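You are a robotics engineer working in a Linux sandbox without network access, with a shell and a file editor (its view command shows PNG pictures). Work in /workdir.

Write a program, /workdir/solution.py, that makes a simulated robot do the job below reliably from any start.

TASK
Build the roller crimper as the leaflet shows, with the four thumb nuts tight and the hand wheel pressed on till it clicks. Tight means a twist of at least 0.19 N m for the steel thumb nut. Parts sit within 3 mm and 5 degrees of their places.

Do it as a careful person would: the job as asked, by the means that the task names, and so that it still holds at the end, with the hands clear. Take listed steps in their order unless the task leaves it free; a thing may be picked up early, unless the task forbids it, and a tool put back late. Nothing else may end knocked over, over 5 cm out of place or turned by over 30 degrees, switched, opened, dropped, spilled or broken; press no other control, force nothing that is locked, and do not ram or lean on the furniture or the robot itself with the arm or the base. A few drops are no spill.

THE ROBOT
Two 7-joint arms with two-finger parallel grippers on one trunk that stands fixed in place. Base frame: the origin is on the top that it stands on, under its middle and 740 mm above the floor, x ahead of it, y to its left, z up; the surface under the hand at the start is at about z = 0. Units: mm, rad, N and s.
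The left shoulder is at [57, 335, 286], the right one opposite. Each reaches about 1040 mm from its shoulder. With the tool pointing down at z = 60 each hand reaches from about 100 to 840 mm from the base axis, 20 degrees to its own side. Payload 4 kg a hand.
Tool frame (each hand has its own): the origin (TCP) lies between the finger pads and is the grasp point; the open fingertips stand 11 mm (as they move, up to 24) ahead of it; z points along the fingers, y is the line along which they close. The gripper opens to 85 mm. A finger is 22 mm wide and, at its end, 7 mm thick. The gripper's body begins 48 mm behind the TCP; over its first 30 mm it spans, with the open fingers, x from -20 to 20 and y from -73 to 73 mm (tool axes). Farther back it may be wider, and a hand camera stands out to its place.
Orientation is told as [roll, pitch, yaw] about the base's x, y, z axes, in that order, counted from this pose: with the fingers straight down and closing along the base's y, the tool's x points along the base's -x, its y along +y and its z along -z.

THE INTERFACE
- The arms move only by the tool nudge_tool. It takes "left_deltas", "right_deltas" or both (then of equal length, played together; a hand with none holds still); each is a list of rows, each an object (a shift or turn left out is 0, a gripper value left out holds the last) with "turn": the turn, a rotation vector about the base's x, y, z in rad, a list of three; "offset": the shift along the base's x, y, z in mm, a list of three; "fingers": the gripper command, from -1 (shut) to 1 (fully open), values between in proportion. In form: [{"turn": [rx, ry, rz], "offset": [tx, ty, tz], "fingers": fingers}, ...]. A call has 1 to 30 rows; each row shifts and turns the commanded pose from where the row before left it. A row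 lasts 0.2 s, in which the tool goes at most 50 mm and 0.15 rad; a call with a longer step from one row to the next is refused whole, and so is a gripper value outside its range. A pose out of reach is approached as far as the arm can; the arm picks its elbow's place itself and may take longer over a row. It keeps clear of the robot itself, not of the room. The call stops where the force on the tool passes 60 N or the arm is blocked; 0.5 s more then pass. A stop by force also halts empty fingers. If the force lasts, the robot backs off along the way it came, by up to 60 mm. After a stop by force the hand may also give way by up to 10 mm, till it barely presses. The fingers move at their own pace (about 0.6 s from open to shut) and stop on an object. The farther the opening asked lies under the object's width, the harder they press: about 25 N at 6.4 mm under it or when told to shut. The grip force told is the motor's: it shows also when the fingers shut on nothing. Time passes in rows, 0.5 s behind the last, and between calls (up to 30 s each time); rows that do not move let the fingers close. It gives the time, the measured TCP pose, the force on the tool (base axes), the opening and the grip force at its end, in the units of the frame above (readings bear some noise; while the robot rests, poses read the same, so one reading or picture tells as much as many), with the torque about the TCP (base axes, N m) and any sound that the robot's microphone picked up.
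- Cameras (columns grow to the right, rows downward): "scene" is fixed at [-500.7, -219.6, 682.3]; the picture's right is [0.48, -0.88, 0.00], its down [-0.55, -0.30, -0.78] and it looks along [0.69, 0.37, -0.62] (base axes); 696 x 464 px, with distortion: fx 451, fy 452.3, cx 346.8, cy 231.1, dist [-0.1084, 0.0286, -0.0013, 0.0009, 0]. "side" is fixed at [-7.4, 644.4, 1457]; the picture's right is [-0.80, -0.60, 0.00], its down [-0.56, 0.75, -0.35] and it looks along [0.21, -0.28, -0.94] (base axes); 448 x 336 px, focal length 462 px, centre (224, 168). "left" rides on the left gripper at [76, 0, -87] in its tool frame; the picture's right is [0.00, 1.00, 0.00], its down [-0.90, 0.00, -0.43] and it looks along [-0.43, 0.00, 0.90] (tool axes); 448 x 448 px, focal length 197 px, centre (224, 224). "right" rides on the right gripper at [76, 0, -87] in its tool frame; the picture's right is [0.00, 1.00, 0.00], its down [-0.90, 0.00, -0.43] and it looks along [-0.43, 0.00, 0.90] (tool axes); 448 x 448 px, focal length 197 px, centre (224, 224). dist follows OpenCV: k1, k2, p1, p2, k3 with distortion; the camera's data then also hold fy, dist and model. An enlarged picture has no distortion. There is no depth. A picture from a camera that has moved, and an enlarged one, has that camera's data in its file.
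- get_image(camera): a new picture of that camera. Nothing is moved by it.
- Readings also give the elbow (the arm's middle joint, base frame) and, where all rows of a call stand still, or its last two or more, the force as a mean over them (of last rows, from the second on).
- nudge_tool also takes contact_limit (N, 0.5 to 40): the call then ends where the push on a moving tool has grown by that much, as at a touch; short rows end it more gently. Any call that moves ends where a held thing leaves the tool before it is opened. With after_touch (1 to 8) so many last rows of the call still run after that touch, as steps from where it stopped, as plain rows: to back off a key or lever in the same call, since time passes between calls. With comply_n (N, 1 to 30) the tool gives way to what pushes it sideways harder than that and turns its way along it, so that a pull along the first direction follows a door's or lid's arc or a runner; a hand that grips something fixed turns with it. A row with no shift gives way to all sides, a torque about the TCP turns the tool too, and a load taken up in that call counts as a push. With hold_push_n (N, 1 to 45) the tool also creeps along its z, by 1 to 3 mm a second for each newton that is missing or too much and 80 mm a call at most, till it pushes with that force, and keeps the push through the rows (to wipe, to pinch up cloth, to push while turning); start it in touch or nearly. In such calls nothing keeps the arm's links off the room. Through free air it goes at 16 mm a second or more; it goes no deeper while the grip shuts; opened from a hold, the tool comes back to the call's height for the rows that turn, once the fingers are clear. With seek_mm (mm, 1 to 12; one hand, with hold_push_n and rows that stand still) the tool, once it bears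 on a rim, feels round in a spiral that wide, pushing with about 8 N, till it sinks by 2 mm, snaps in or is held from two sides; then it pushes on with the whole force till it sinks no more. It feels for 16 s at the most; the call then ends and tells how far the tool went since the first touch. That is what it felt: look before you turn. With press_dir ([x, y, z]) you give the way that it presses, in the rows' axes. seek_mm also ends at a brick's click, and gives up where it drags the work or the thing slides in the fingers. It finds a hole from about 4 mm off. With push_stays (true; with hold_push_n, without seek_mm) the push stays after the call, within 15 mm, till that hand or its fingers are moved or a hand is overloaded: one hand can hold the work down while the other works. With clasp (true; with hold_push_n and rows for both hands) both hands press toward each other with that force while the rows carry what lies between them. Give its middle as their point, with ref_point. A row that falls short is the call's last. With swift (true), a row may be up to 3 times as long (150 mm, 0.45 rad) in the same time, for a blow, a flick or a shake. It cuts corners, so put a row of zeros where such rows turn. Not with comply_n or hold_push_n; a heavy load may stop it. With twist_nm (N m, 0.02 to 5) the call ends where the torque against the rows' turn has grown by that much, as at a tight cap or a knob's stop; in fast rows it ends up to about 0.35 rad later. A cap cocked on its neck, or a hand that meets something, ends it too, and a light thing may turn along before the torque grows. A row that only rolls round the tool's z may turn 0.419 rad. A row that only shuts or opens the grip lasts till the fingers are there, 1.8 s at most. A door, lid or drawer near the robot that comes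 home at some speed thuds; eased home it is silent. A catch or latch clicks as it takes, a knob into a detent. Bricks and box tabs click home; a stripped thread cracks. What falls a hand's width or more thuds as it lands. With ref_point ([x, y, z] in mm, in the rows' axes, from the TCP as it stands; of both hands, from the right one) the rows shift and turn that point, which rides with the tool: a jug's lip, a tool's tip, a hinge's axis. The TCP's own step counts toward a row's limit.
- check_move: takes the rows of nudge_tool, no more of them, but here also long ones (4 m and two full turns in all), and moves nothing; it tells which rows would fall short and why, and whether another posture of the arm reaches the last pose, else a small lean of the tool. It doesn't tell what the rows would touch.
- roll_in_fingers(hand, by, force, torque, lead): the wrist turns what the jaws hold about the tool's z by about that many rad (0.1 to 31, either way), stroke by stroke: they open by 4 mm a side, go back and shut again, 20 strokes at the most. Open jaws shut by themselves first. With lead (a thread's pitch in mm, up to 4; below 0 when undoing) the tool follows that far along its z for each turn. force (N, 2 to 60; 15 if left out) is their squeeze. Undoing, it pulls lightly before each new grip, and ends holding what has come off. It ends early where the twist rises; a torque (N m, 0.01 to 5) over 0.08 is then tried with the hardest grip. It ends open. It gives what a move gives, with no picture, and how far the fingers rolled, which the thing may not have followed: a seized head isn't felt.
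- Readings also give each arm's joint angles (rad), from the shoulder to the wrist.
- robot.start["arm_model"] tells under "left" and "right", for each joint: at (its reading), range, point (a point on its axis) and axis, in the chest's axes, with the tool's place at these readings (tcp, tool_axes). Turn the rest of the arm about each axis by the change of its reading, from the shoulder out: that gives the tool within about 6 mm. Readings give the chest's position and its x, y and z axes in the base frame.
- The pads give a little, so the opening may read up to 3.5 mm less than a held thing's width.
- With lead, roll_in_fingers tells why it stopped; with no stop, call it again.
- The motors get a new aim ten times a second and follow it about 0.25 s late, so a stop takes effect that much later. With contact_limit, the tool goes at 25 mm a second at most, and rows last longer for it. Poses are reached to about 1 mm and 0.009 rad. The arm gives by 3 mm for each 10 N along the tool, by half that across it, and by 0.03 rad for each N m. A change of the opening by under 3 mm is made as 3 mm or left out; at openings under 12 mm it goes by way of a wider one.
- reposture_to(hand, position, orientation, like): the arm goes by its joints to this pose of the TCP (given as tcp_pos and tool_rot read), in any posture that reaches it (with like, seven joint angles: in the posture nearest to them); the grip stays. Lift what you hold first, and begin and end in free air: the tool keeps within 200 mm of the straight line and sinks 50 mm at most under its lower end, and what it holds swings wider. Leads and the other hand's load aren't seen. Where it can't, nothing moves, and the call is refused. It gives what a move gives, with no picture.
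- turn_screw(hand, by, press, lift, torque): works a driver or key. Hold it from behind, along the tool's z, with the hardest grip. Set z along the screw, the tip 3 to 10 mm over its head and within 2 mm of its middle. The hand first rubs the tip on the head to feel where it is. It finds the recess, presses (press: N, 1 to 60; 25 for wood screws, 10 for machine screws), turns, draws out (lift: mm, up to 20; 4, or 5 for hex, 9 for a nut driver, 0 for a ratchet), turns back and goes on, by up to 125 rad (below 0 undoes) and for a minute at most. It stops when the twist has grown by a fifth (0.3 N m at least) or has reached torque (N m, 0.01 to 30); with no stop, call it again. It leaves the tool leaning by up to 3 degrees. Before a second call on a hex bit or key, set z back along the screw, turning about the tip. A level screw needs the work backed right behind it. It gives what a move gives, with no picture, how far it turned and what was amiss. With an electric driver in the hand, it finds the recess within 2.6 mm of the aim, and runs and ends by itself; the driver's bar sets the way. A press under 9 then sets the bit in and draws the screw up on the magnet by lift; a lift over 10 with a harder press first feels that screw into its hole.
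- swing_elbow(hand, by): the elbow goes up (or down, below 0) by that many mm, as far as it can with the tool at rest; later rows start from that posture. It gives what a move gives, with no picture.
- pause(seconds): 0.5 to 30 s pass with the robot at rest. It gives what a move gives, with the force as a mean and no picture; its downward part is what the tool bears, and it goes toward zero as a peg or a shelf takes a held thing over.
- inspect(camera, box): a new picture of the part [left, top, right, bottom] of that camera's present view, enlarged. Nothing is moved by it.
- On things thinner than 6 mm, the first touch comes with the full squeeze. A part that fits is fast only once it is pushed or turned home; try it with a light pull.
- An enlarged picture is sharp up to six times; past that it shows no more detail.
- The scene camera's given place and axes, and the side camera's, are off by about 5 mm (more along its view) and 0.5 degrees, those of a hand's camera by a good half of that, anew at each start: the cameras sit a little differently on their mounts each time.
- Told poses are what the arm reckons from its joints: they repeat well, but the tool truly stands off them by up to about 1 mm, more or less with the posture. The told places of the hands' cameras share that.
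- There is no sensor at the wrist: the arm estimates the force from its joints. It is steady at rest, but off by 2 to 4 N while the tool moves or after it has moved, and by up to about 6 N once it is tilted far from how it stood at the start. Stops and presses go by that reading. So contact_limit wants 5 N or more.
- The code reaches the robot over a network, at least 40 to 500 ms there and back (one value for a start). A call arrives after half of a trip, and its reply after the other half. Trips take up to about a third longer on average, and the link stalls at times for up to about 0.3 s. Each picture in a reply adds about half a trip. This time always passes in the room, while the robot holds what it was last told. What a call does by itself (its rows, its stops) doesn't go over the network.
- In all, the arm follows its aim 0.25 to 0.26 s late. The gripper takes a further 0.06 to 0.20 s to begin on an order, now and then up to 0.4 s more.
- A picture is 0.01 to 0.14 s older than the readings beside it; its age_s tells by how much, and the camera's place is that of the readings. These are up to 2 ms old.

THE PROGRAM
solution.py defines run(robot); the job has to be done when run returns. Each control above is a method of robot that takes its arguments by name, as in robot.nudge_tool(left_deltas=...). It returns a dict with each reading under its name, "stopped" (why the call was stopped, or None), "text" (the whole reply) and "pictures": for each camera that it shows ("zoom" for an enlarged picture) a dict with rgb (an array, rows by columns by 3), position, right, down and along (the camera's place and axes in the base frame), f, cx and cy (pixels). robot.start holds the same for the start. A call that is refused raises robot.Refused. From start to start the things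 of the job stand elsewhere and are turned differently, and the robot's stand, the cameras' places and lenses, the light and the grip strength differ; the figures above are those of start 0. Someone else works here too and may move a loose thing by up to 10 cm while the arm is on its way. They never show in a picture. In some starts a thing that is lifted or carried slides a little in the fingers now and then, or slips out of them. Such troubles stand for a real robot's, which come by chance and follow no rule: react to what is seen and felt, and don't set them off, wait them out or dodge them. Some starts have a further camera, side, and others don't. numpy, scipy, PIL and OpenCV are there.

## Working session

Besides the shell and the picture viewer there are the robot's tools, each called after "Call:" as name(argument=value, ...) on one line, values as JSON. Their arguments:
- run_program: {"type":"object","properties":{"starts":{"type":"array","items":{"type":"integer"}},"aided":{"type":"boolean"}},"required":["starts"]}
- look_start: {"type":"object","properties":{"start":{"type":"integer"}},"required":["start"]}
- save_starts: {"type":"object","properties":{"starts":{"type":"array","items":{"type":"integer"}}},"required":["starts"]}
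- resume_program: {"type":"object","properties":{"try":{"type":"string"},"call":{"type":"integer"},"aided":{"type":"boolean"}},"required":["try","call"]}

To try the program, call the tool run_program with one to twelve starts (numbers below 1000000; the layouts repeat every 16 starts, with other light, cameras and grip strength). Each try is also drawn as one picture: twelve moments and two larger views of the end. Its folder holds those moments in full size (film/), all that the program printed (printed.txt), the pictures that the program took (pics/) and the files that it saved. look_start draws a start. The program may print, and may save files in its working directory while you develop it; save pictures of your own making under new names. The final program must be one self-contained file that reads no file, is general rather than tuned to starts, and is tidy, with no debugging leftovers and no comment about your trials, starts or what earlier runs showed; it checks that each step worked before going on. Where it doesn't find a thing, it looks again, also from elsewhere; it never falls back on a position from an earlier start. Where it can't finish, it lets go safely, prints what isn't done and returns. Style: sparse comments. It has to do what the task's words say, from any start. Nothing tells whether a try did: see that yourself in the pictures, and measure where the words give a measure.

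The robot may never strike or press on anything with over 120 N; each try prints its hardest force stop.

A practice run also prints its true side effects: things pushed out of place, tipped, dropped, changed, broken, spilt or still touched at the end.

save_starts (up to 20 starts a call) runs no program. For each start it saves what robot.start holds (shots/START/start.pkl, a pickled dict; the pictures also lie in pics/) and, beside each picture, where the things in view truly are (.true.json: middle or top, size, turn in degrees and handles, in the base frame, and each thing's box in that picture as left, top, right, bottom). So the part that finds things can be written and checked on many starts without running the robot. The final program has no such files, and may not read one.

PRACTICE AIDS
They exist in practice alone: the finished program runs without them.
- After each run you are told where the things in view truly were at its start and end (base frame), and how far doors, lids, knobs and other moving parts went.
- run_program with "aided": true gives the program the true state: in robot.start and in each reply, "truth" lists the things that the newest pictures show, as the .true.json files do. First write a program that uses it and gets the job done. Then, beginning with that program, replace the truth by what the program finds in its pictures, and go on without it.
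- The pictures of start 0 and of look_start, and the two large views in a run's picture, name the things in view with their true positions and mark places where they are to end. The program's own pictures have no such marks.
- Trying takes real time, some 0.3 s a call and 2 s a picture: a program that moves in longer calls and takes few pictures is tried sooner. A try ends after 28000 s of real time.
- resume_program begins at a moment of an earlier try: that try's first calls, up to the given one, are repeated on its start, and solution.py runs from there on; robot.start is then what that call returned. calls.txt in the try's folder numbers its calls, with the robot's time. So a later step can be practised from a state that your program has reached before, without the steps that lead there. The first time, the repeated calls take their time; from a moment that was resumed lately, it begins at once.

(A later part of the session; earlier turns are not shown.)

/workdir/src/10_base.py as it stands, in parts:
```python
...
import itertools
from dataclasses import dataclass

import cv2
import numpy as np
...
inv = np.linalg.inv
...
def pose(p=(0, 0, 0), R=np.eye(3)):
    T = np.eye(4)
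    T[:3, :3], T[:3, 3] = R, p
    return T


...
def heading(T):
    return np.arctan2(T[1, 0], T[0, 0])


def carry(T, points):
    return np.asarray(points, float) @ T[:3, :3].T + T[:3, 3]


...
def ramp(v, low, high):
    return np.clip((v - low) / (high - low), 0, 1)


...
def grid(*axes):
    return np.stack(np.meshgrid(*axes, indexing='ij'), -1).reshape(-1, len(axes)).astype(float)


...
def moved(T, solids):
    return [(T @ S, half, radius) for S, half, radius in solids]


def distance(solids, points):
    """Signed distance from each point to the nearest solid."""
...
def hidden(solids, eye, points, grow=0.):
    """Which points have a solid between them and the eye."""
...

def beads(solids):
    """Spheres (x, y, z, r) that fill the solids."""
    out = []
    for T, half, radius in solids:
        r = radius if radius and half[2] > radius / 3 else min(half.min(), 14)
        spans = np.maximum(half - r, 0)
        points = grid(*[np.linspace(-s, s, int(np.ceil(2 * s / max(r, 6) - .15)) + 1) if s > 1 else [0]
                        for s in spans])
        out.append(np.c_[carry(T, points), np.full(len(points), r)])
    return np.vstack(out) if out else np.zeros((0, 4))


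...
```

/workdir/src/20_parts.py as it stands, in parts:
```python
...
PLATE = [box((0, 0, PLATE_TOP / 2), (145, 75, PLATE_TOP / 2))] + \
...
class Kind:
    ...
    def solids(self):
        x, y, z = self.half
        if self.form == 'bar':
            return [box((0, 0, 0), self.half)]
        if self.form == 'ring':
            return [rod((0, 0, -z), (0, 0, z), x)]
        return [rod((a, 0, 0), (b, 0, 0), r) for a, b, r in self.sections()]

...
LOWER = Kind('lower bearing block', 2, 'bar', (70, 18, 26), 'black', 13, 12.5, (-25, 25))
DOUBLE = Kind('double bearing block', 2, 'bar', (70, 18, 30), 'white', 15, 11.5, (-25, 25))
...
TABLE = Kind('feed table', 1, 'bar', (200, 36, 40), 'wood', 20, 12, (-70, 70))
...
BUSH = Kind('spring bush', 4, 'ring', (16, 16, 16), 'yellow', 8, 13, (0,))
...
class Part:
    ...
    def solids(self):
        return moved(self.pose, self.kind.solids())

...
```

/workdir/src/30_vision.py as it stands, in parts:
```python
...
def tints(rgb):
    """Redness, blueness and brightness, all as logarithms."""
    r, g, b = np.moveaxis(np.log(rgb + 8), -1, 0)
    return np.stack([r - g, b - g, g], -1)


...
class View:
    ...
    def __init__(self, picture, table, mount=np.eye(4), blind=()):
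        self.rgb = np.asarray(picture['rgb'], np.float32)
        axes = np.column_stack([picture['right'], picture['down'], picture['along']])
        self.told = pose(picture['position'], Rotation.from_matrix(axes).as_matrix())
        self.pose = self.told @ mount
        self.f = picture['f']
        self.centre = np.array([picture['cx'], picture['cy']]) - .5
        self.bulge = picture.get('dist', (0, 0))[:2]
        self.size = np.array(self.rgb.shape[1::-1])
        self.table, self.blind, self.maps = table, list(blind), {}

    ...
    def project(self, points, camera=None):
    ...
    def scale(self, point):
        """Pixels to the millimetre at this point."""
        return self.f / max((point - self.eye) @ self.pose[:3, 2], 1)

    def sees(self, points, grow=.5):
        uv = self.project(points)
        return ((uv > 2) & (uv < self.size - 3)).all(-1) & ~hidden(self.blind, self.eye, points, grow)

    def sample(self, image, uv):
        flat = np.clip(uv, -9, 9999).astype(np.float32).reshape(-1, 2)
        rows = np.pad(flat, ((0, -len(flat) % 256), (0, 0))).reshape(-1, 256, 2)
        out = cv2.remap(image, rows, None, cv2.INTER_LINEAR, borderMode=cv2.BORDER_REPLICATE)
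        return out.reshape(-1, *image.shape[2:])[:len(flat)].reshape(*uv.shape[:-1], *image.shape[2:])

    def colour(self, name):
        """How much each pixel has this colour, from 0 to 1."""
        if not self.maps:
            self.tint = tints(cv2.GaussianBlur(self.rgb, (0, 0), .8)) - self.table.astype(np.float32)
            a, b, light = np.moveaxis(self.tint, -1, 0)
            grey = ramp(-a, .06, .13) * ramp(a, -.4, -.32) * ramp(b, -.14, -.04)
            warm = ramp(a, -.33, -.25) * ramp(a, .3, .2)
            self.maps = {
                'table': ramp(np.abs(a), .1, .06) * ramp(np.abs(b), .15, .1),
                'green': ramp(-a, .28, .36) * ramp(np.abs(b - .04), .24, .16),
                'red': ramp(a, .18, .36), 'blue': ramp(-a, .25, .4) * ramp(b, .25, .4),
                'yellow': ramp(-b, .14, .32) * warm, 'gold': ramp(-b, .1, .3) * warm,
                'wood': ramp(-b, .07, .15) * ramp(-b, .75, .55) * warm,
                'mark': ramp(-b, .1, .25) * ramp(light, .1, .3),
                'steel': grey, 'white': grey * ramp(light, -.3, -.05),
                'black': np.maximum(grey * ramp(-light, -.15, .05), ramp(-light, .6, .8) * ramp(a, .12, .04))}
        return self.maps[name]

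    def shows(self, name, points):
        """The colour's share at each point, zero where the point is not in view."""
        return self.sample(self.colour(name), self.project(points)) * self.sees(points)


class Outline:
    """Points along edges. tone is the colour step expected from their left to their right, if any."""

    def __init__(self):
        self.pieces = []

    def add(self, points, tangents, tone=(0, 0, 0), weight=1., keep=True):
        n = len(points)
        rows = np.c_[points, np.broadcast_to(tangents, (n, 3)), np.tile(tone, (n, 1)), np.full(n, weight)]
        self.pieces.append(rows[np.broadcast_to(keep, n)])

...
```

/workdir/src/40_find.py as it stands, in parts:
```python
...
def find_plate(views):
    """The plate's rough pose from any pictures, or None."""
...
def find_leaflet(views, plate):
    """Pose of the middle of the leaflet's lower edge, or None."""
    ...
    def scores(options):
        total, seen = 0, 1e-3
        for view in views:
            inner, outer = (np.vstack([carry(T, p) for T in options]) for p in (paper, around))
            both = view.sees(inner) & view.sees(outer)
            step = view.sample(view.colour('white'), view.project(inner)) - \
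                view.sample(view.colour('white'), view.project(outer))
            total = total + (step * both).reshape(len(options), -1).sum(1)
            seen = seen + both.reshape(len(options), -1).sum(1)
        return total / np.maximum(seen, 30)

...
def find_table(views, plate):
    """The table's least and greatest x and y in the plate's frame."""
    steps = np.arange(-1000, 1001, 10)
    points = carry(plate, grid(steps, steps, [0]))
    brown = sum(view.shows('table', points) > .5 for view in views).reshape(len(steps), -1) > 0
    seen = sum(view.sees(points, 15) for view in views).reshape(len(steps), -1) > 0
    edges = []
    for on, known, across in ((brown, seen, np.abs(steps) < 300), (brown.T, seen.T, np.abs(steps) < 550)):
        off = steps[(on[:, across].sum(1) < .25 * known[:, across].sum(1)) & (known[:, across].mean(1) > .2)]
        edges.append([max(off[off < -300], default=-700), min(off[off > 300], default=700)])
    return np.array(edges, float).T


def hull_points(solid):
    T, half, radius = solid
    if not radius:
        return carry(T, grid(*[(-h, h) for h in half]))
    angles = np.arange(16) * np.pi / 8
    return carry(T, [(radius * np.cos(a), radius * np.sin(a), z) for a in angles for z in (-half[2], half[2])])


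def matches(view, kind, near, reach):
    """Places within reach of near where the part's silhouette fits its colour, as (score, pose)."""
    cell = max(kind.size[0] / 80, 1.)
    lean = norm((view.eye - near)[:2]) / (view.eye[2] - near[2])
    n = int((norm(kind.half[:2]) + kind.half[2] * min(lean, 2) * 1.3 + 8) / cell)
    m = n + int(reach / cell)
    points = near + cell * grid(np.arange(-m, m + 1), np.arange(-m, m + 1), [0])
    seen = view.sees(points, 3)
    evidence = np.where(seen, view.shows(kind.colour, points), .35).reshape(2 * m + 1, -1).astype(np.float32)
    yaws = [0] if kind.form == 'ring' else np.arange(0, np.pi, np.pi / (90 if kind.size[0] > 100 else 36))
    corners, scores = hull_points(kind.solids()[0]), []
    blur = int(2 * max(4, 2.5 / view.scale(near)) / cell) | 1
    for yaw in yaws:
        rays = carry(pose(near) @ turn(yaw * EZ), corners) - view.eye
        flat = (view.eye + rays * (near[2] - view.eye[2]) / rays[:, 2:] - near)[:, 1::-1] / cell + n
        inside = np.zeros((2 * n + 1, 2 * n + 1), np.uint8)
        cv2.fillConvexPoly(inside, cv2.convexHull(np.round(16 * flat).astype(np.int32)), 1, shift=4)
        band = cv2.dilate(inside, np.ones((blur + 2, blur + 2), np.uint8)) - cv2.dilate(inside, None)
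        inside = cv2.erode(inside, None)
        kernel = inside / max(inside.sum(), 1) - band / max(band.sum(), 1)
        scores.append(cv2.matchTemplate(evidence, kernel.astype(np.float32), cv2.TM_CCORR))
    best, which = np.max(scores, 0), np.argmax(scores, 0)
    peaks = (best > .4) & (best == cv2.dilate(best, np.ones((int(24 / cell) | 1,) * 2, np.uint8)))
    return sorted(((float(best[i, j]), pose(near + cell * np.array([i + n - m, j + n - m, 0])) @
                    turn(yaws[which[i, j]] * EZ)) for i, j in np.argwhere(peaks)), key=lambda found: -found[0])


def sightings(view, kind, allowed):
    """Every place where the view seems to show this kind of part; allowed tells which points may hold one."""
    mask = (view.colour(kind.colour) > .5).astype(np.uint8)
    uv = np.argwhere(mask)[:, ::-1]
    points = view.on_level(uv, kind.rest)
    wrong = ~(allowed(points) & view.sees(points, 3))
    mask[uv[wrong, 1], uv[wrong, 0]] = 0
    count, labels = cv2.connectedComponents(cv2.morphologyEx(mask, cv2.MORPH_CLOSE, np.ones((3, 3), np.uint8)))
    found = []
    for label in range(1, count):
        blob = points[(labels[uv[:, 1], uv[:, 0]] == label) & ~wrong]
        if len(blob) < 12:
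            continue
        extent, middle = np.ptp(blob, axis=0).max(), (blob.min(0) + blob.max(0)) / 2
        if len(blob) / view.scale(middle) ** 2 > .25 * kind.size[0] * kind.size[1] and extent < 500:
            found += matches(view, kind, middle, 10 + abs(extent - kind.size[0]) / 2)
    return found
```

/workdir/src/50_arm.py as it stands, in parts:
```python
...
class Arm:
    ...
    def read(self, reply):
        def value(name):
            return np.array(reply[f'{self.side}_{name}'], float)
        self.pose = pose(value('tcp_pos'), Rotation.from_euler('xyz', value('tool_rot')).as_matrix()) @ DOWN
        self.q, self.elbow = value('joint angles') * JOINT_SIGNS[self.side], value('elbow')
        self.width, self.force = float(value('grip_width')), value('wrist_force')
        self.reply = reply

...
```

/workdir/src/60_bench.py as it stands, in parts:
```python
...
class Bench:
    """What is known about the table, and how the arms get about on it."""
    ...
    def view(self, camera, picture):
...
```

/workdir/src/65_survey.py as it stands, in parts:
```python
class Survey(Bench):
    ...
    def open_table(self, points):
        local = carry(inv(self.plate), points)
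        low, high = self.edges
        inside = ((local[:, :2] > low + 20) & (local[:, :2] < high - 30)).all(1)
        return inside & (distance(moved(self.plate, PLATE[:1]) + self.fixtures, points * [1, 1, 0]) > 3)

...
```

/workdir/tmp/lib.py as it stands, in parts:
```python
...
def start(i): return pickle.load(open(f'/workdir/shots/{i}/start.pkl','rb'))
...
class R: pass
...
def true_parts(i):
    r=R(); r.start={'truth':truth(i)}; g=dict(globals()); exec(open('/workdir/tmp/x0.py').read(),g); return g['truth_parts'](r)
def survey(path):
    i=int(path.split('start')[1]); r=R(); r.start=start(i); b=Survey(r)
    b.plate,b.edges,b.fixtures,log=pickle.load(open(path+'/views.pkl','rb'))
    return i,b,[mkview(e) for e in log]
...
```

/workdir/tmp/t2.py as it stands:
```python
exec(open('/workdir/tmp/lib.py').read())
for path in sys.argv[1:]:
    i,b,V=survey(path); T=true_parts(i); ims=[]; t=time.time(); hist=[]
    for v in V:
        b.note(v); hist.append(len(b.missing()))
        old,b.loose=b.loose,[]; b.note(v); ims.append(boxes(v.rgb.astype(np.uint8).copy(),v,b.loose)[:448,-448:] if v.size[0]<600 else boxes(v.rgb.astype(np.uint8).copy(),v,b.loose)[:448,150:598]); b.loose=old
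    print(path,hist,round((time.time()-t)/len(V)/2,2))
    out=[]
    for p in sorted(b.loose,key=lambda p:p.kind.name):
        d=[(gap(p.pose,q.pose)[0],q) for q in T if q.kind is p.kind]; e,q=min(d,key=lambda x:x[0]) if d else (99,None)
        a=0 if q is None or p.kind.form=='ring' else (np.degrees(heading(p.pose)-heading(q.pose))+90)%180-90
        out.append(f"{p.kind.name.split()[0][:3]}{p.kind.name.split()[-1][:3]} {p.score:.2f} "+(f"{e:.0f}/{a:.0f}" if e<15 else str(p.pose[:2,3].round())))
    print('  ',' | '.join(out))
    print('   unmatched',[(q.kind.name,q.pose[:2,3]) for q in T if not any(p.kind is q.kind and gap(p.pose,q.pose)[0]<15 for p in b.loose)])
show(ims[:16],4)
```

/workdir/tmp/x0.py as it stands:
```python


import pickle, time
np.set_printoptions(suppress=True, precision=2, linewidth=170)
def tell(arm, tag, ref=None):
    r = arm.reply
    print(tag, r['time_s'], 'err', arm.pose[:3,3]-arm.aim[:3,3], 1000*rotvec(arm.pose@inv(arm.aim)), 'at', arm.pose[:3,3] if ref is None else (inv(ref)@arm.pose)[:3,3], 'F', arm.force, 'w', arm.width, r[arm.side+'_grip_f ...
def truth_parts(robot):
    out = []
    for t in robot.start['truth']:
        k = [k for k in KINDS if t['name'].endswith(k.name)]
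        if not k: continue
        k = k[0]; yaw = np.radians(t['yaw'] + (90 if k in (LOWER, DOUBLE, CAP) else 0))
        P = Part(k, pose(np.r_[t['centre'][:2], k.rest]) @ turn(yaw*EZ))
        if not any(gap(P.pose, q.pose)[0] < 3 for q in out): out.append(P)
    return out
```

View /workdir/tmp/a.png

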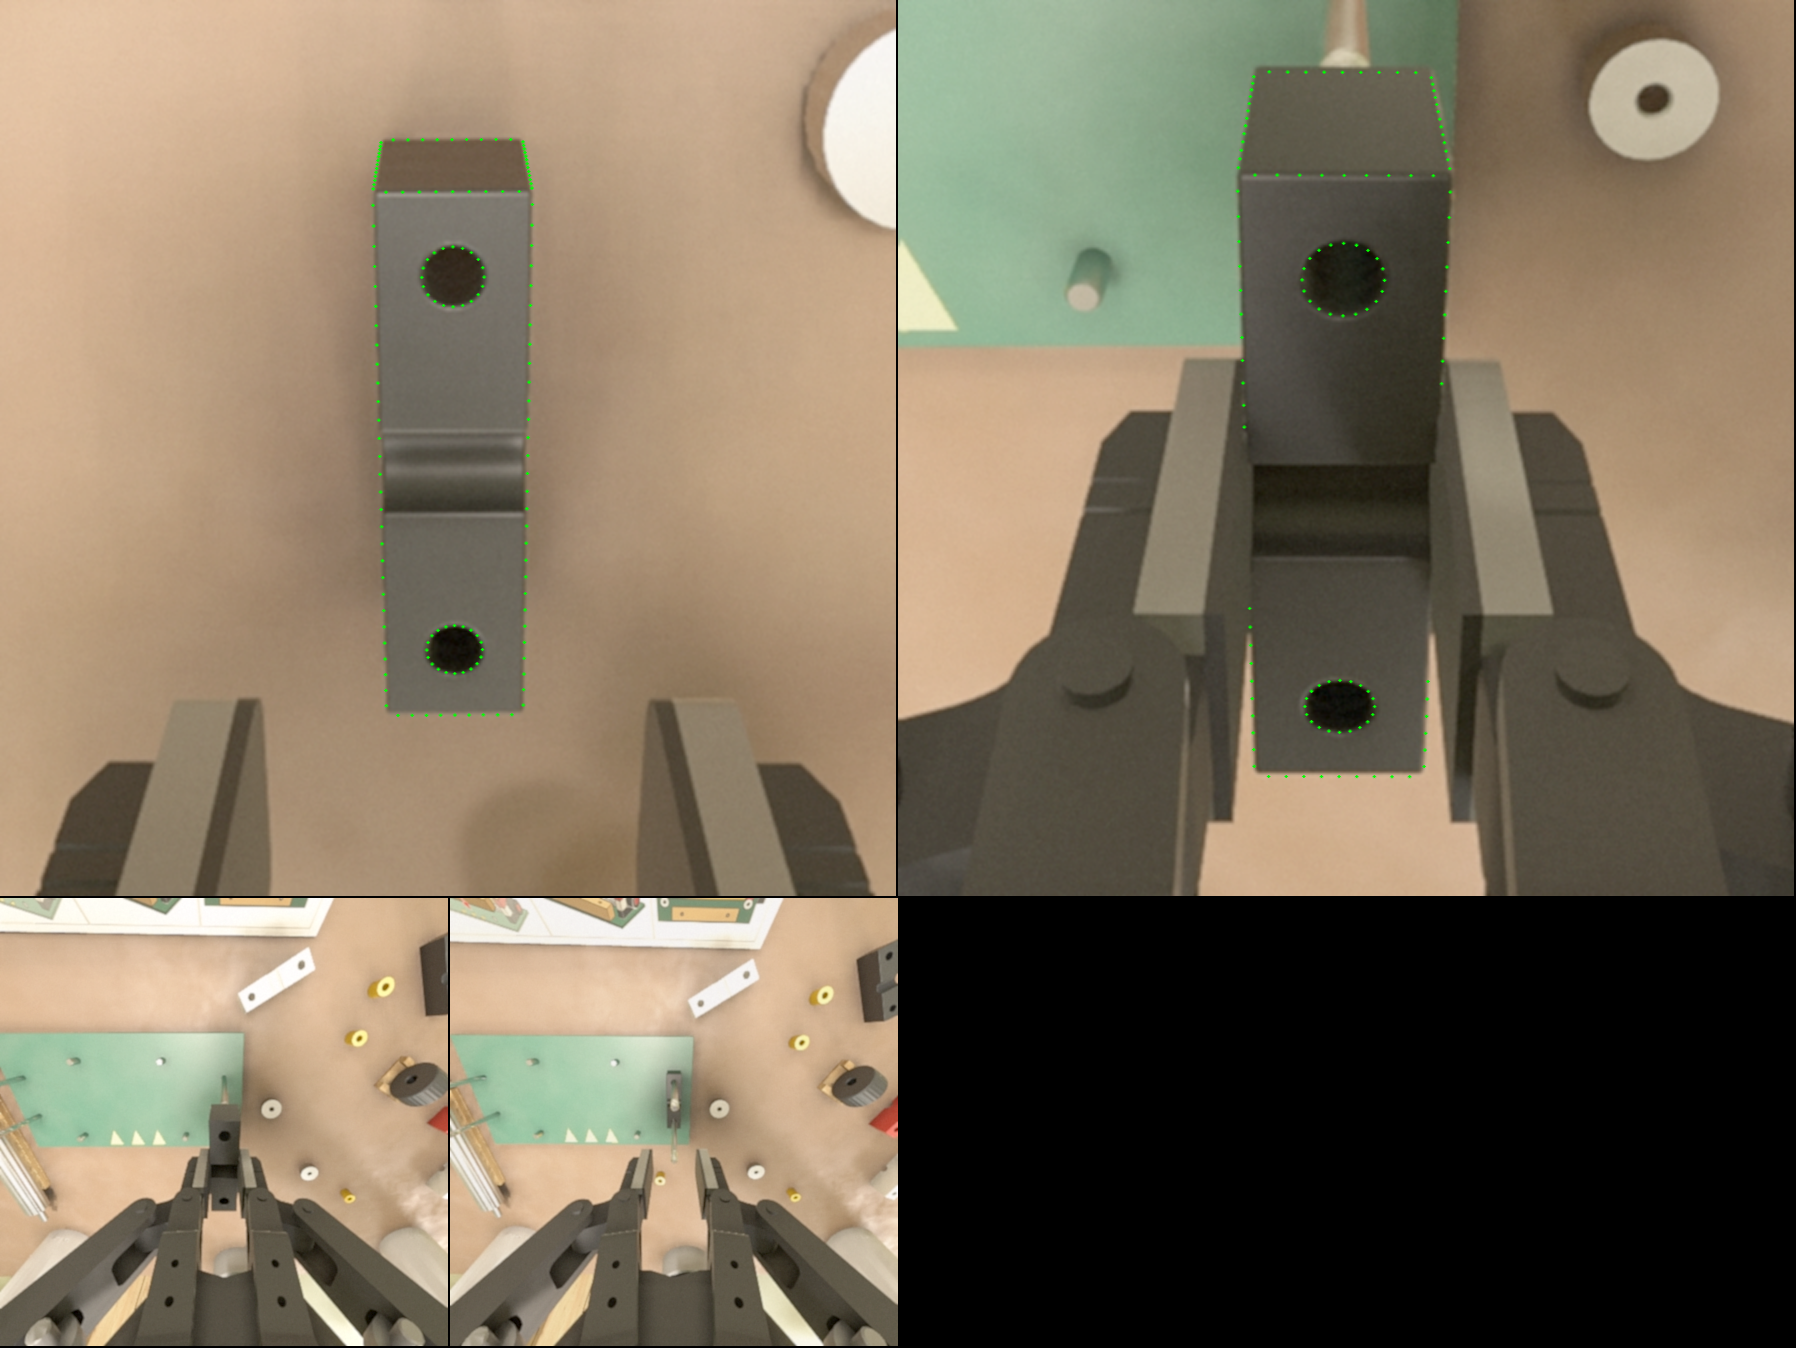

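```bash
cd /workdir; kill -- -$(cat /tmp/bash_jobs.1000/56cd7a4fe6c0/pid); python3 - <<'EOF'
p='/workdir/src/30_vision.py'; s=open(p).read()
s=s.replace('''        return self.maps[name]
''','''        return self.maps[name]

    @cached_property
    def clear(self):
        """One for each pixel that shows none of the blind solids."""
        mask = np.zeros(self.size[::-1], np.uint8)
        for solid in self.blind:
            points = hull_points(solid, 3)
            depth = (points - self.eye) @ self.pose[:3, 2] - 5
            cuts = [a + (b - a) * da / (da - db) for a, da in zip(points, depth) if da > 0
                    for b, db in zip(points[depth < 0], depth[depth < 0])]
            if (depth > 0).any():
                uv = self.project(np.vstack([points[depth > 0], *cuts]))
                cv2.fillConvexPoly(mask, cv2.convexHull(uv.astype(np.int32)), 1)
        mask[[0, -1]] = mask[:, [0, -1]] = 1
        return 1 - mask.astype(np.float32)
''')
s=s.replace('''    def shows(self, name, points):
        """The colour's share at each point, zero where the point is not in view."""
        return self.sample(self.colour(name), self.project(points)) * self.sees(points)
''','''    def shows(self, name, points, unseen=0.):
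        """The colour's share at points on the table."""
        return self.sample(unseen + (self.colour(name) - unseen) * self.clear, self.project(points))
''')
open(p,'w').write(s)
p='/workdir/src/40_find.py'; s=open(p).read()
a=s.index('def hull_points'); b=s.index('def matches')
s=s[:a]+s[b:]
s=s.replace('''    seen = view.sees(points, 3)
    evidence = np.where(seen, view.shows(kind.colour, points), .35).reshape(2 * m + 1, -1).astype(np.float32)
''','''    evidence = view.shows(kind.colour, points, .35).reshape(2 * m + 1, -1)
''')
s=s.replace("cell = max(kind.size[0] / 80, 1.)","cell = max(kind.size[0] / 100, max(kind.size) / 50 * (kind.size[0] < 100), .8)")
s=s.replace("cell = max(kind.size[0] / 100, max(kind.size) / 50 * (kind.size[0] < 100), .8)","cell = np.interp(max(kind.size), [16, 70, 220], [1, 1.6, 2.5])")
s=s.replace("np.pi / (90 if kind.size[0] > 100 else 36)","np.pi / (60 if kind.size[0] > 100 else 30)")
s=s.replace('''    mask = (view.colour(kind.colour) > .5).astype(np.uint8)
''','''    mask = (view.colour(kind.colour) * view.clear > .5).astype(np.uint8)
''').replace("wrong = ~(allowed(points) & view.sees(points, 3))","wrong = ~allowed(points)")
s=s.replace('''        if len(blob) / view.scale(middle) ** 2 > .25 * kind.size[0] * kind.size[1] and extent < 500:''',
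'''        area = len(blob) / view.scale(middle) ** 2 / (kind.size[0] * kind.size[1])
        if area > .25 and .4 * max(kind.size) < extent < 2 * max(kind.size) + 90:''')
s=s.replace("    seen = sum(view.sees(points, 15) for view in views)","    seen = sum(view.sample(view.clear, view.project(points)) for view in views)")
open(p,'w').write(s)
p='/workdir/src/10_base.py'; s=open(p).read()
s=s.replace("from dataclasses import dataclass\n","from dataclasses import dataclass\nfrom functools import cached_property\n")
s=s.replace('''def beads(solids):''','''def hull_points(solid, grow=0.):
    T, half, radius = solid
    if not radius:
        return carry(T, grid(*[(-h, h) for h in half + grow]))
    angles, r, h = np.arange(16) * np.pi / 8, radius + grow, half[2] + grow
    return carry(T, [(r * np.cos(a), r * np.sin(a), z) for a in angles for z in (-h, h)])


def beads(solids):''')
open(p,'w').write(s)
p='/workdir/src/65_survey.py'; s=open(p).read()
s=s.replace('''        return inside & (distance(moved(self.plate, PLATE[:1]) + self.fixtures, points * [1, 1, 0]) > 3)''',
'''        inside[inside] = distance(moved(self.plate, PLATE[:1]) + self.fixtures, points[inside] * [1, 1, 0]) > 3
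        return inside''')
open(p,'w').write(s)
EOF
timeout 300 python3 tmp/t2.py runs/010_start3 runs/010_start0
```

```text
runs/010_start3 [6, 4, 3, 2, 1, 1, 1, 0, 0, 0, 0, 0, 0, 0, 0, 0, 0, 0] 0.38
   beacap 0.99 2/3 | beacap 0.97 2/3 | depsto 0.93 2/-1 | doublo 1.00 2/0 | doublo 0.99 1/2 | drirol 0.90 10/-90 | feetab 0.95 2/0 | hanwhe 0.73 [ 293. -216.] | lowblo 0.92 2/-1 | lowblo 0.88 2/-3 | plarol 0.92 2/89 | sprbus 0.99 3/0 | sprbus 0.98 3/0 | sprbus 0.97 3/0 | sprbus 0.91 1/0 | thunut 0.98 1/0 | thunut 0.98 [ 245. -131.] | thunut 0.95 [ 282. -286.] | thunut 0.95 4/0
   unmatched []
runs/010_start0 [7, 4, 2, 1, 1, 1, 0, 0, 0, 0, 0, 0, 0, 0, 0, 1, 1, 1] 0.54
   beacap 1.00 2/1 | beacap 0.96 3/1 | depsto 0.99 1/0 | doublo 0.99 1/2 | doublo 0.98 1/1 | drirol 0.88 7/-89 | feetab 0.82 2/1 | hanwhe 0.86 [ 211. -183.] | lowblo 0.95 2/2 | lowblo 0.66 [504.  54.] | plarol 0.93 4/-90 | sprbus 0.99 2/0 | sprbus 0.99 1/0 | sprbus 0.97 3/0 | sprbus 0.87 5/0 | thunut 0.99 2/0 | thunut 0.97 [ 252. -110.] | thunut 0.96 [ 299. -178.] | thunut 0.73 [67. 63.]
   unmatched [('lower bearing block', array([84., 67.])), ('thumb nut', array([-96.,   0.]))]
```

View /workdir/tmp/a.png

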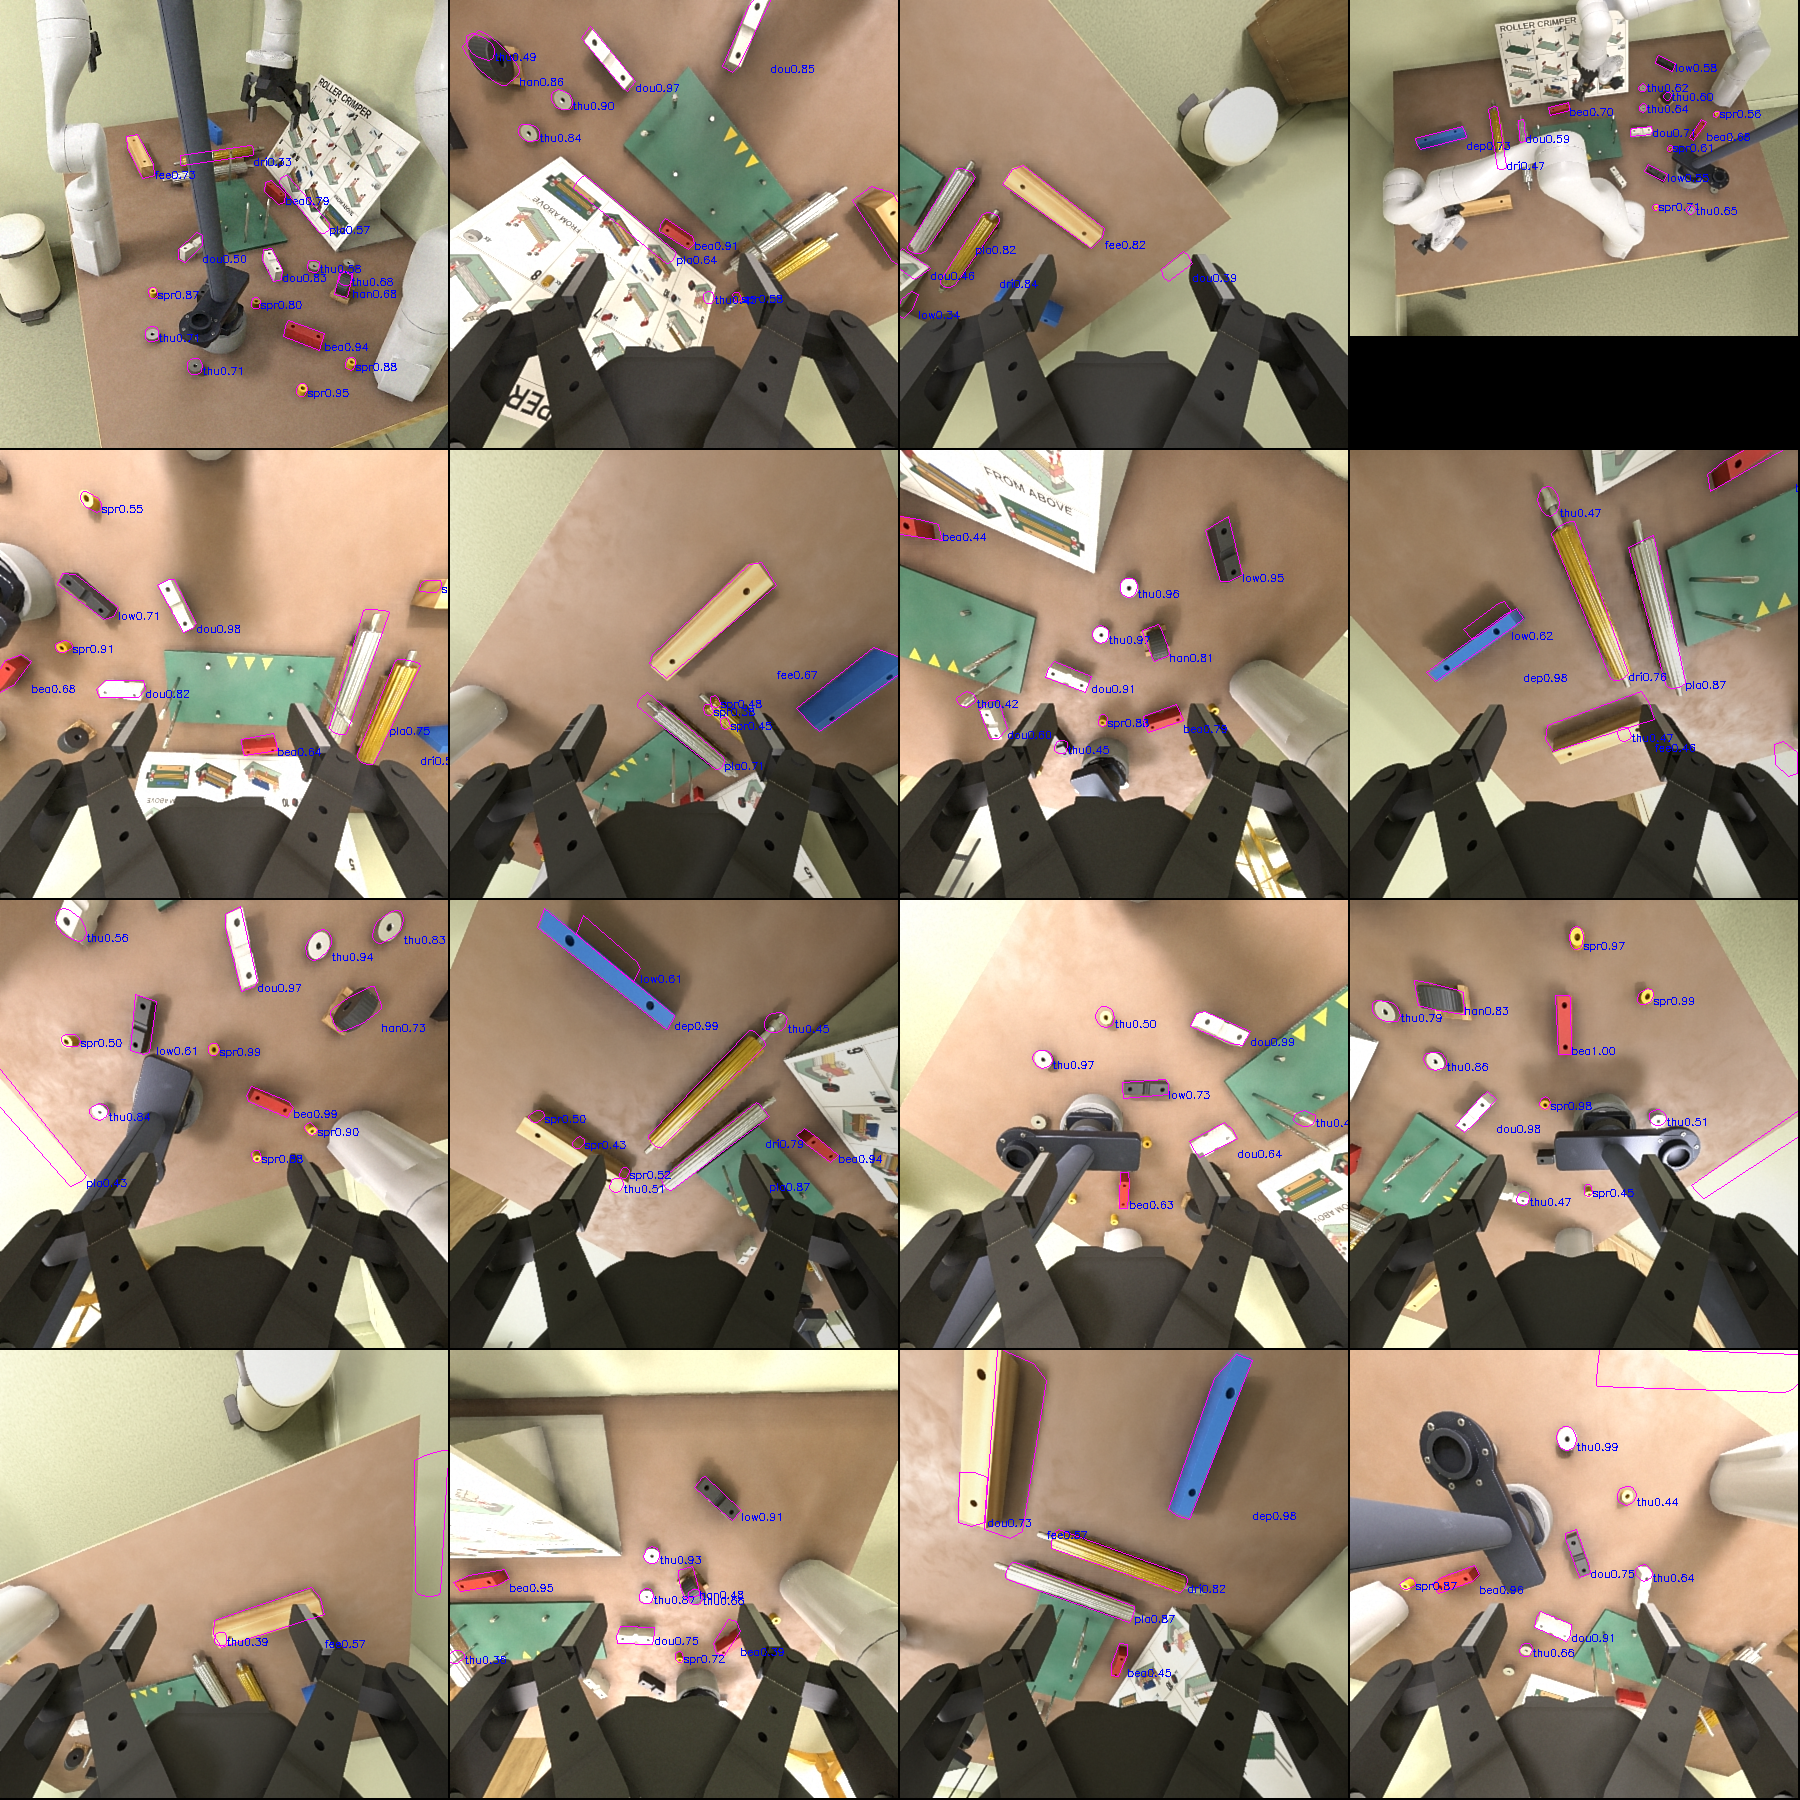

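```bash
cd /workdir; sed -i 's/(90 if k in (LOWER, DOUBLE, CAP) else 0)/(90 if k in (LOWER, DOUBLE, CAP, PLAIN, DRIVE) else 0)/' tmp/x0.py; cat > tmp/t3.py <<'EOF'
exec(open('/workdir/tmp/lib.py').read())
for path in sys.argv[1:]:
    i,b,V=survey(path); T=true_parts(i)
    cells=carry(b.plate,grid(np.arange(-560,560,9),np.arange(-380,130,9),[0])); cells=cells[b.open_table(cells)]
    sol=[s for p in b.loose+T for s in p.solids()]
    rows=[]
    for v in V[4:]:
        ok=v.sees(cells,10)&~hidden(sol,v.eye,cells,6); rgb=v.sample(v.rgb,v.project(cells[ok])); rows.append(np.c_[rgb,tints(rgb),np.full(len(rgb),v.table[2])])
    rows=np.vstack(rows)
    for g in np.unique(rows[:,6]):
        print(path,'cam',g.round(2),[v.table for v in V if v.table[2]==g][0])
        for lo in range(30,255,25):
            m=(rows[:,1]>=lo)&(rows[:,1]<lo+25)&(rows[:,6]==g)
            if m.sum()>20: print('  ',lo,m.sum(),np.median(rows[m,:3],0).round(),np.percentile(rows[m,3],[5,50,95]),np.percentile(rows[m,4],[5,50,95]))
    if i==0:
      for p in T:
        if p.kind in (BUSH,LOWER,TABLE,DOUBLE) and p.pose[0,3]<185 or p.kind is TABLE:
            pts=carry(p.pose,[(5.5,0,8),(-5.5,0,8),(0,5.5,8),(0,-5.5,8)] if p.kind is BUSH else [(14,0,p.kind.half[2]),(-14,0,p.kind.half[2])])
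            print(p.kind.name,p.pose[:2,3],[tuple(np.median(v.sample(v.rgb,v.project(pts)),0).astype(int).tolist()) for v in V[4:] if v.sees(pts,8).all() and v.scale(pts[0])>.5])
EOF
python3 tmp/t3.py runs/010_start3 runs/010_start0
```

```text
runs/010_start3 cam 4.87 [ 0.2  -0.19  4.87]
   30 57 [67. 49. 30.] [0.17 0.29 0.86] [-0.57 -0.29 -0.18]
   55 117 [85. 66. 48.] [0.08 0.23 0.35] [-0.49 -0.23 -0.1 ]
   80 468 [127.  97.  74.] [0.1  0.26 0.3 ] [-0.33 -0.25 -0.09]
   105 1558 [156. 121.  94.] [0.2  0.24 0.28] [-0.29 -0.23 -0.15]
   130 5910 [186. 147. 118.] [0.19 0.22 0.27] [-0.26 -0.21 -0.15]
   155 8097 [208. 165. 136.] [0.19 0.23 0.26] [-0.23 -0.19 -0.14]
   180 1243 [230. 184. 155.] [0.16 0.2  0.24] [-0.21 -0.16 -0.11]
   205 28 [243. 214. 196.] [-0.06  0.09  0.16] [-0.12 -0.09 -0.06]
runs/010_start0 cam 4.9 [ 0.21 -0.21  4.9 ]
   55 34 [82. 71. 58.] [0.02 0.19 0.4 ] [-0.44 -0.2  -0.07]
   80 220 [125.  99.  78.] [0.16 0.22 0.26] [-0.3  -0.22 -0.14]
   105 974 [152. 121.  93.] [0.2  0.22 0.24] [-0.29 -0.23 -0.19]
   130 1603 [177. 144. 115.] [0.18 0.2  0.22] [-0.26 -0.21 -0.17]
   155 1759 [205. 167. 138.] [0.17 0.2  0.22] [-0.23 -0.18 -0.14]
   180 2597 [236. 193. 161.] [0.16 0.19 0.21] [-0.2  -0.17 -0.13]
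   205 906 [251. 210. 180.] [0.12 0.17 0.19] [-0.18 -0.15 -0.11]
   230 29 [255. 236. 219.] [0.   0.05 0.1 ] [-0.12 -0.06 -0.  ]
runs/010_start0 cam 5.0 [ 0.18 -0.19  5.  ]
   30 26 [65. 50. 34.] [0.15 0.21 0.29] [-0.52 -0.28 -0.18]
   55 362 [87. 71. 53.] [0.16 0.19 0.22] [-0.33 -0.27 -0.17]
   80 831 [116.  95.  76.] [0.17 0.19 0.21] [-0.28 -0.2  -0.14]
   105 2294 [146. 121.  98.] [0.16 0.18 0.2 ] [-0.23 -0.2  -0.14]
   130 3986 [171. 143. 118.] [0.14 0.17 0.19] [-0.22 -0.18 -0.12]
   155 3144 [198. 166. 141.] [0.14 0.17 0.19] [-0.19 -0.16 -0.11]
   180 719 [216. 185. 161.] [0.12 0.15 0.17] [-0.16 -0.13 -0.1 ]
   205 57 [236. 212. 193.] [0.08 0.1  0.12] [-0.1  -0.09 -0.06]
lower bearing block [84. 67.] [(96, 95, 92), (128, 125, 122), (152, 147, 146)]
double bearing block [181. 153.] [(255, 254, 254), (253, 253, 252)]
spring bush [ 22. 163.] [(255, 253, 187), (254, 251, 194), (255, 254, 210), (255, 253, 213)]
spring bush [  37. -245.] [(252, 229, 96)]
spring bush [ -53. -183.] [(251, 232, 112), (247, 228, 108)]
spring bush [ 95. -37.] [(250, 202, 65), (220, 175, 82), (216, 170, 67), (231, 189, 86)]
feed table [475. 500.] [(224, 199, 143), (249, 237, 190), (234, 218, 161)]
```

```bash
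cd /workdir; python3 - <<'EOF'
p='/workdir/src/30_vision.py'; s=open(p).read()
s=s.replace('''    """Redness, blueness and brightness, all as logarithms."""
    r, g, b = np.moveaxis(np.log(rgb + 8), -1, 0)
    return np.stack([r - g, b - g, g], -1)
''','''    """Redness, blueness and brightness, all as logarithms; colours that glare has bleached are restored."""
    r, g, b = np.moveaxis(np.log(rgb + 8), -1, 0)
    gain = 1 + 2.2 * ramp(rgb[..., 1], 195, 255) ** 2
    return np.stack([gain * (r - g), gain * (b - g), g], -1)
''')
a=s.index('    def colour(self, name):'); b=s.index('    @cached_property')
s=s[:a]+'''    @cached_property
    def colours(self):
        """For each colour, how much each pixel has of it, from 0 to 1."""
        tint = tints(cv2.GaussianBlur(self.rgb, (0, 0), .8)) - self.table.astype(np.float32)
        a, b, light = np.moveaxis(tint, -1, 0)
        table = ramp(np.abs(a), .1, .06) * ramp(np.abs(b), .15, .1)
        weight, lit = (cv2.blur(cv2.blur(m, (91, 91)), (61, 61)) for m in (table, table * light))
        light = light - lit / (weight + .02)
        grey = ramp(-a, .06, .13) * ramp(a, -.4, -.32) * ramp(b, -.14, -.04)
        warm = ramp(a, -.35, -.27) * ramp(a, .3, .2)
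        return {'table': table, 'green': ramp(-a, .28, .36) * ramp(np.abs(b - .04), .24, .16),
                'red': ramp(a, .18, .36), 'blue': ramp(-a, .25, .4) * ramp(b, .25, .4),
                'yellow': ramp(-b, .14, .32) * warm, 'gold': ramp(-b, .1, .3) * warm,
                'wood': ramp(-b, .05, .13) * ramp(-b, .75, .55) * warm,
                'mark': ramp(-b, .1, .25) * ramp(light, .1, .3),
                'steel': grey, 'white': grey * ramp(light, -.3, -.1),
                'black': np.maximum(grey * ramp(-light, .05, .2), ramp(-light, .7, 1) * ramp(a, .15, .07))}

'''+s[b:]
s=s.replace("self.table, self.blind, self.maps = table, list(blind), {}","self.table, self.blind = table, list(blind)").replace("self.colour(name)","self.colours[name]")
open(p,'w').write(s)
p='/workdir/src/40_find.py'; s=open(p).read()
s=s.replace("view.colour('white')","view.colours['white']").replace("view.colour(kind.colour)","view.colours[kind.colour]")
open(p,'w').write(s)
EOF
timeout 300 python3 tmp/t2.py runs/010_start3 runs/010_start0; timeout 280 python3 - <<'EOF'
exec(open('/workdir/tmp/lib.py').read())
for i in range(0,36,3):
    r=R(); r.start=start(i); b=Bench(r)
    V=[b.view(c,p) for c,p in r.start['pictures'].items()]
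    P=find_plate(V); L=find_leaflet(V,P)
    print(i,P[:2,3],np.degrees(heading(P)).round(),find_table(V,P).ravel(),(inv(P)@L)[:2,3].round(),np.degrees(heading(inv(P)@L)).round(1))
EOF
```

```text
runs/010_start3 [6, 5, 4, 4, 3, 2, 2, 1, 1, 1, 1, 1, 1, 0, 0, 0, 0, 0] 0.41
   beacap 0.99 2/3 | beacap 0.97 2/3 | depsto 0.93 2/-1 | doublo 0.98 2/0 | doublo 0.98 1/2 | drirol 0.93 10/0 | feetab 0.99 1/0 | hanwhe 0.72 [ 294. -216.] | lowblo 0.89 2/-1 | lowblo 0.85 2/3 | plarol 0.92 2/-1 | sprbus 0.99 3/0 | sprbus 0.99 2/0 | sprbus 0.98 3/0 | sprbus 0.91 1/0 | thunut 0.98 1/0 | thunut 0.97 [ 245. -131.] | thunut 0.95 [ 282. -286.] | thunut 0.95 4/0
   unmatched []
runs/010_start0 [7, 4, 2, 1, 1, 1, 0, 0, 0, 0, 0, 0, 0, 0, 0, 0, 0, 0] 0.48
   beacap 1.00 2/1 | beacap 0.96 3/1 | depsto 0.99 1/0 | doublo 0.99 1/2 | doublo 0.98 1/1 | drirol 0.91 7/1 | feetab 0.95 2/1 | hanwhe 0.78 [ 211. -189.] | lowblo 0.91 3/2 | lowblo 0.82 1/-1 | plarol 0.93 4/0 | sprbus 0.99 2/0 | sprbus 0.99 1/0 | sprbus 0.97 3/0 | sprbus 0.95 2/0 | thunut 0.99 2/0 | thunut 0.97 [ 252. -110.] | thunut 0.96 [ 299. -178.] | thunut 0.71 8/0
   unmatched []
0 [366. 126.] -134.0 [-630. -430.  620.  390.] [ -1. 170.] -1.1
3 [266. 150.] -90.0 [-620. -420.  630.  390.] [ -1. 173.] 0.6
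6 [366. 130.] -134.0 [-640. -430.  630.  390.] [ -7. 148.] -1.7
9 [370. 150.] -90.0 [-580. -420.  630.  390.] [ -1. 155.] 2.9
12 [366. 150.] -90.0 [-620. -430.  630.  390.] [ -1. 168.] -0.6
15 [366. 150.] -90.0 [-620. -440.  630.  380.] [-10. 164.] -1.7
18 [370. 154.] -90.0 [-640. -430.  630.  390.] [  2. 162.] -1.7
21 [374. 150.] -90.0 [-620. -430.  640.  400.] [  5. 166.] -1.1
24 [210. -98.] -92.0 [-620. -440.  630.  400.] [ -1. 171.] 2.3
27 [322. 202.] -90.0 [-620. -430.  630.  380.] [ 41. 161.] 0.0
30 [370. 146.] -90.0 [-630. -430.  620.  380.] [  2. 157.] 1.7
33 [366. 146.] -90.0 [-630. -420.  620.  380.] [ -4. 166.] 0.6
```

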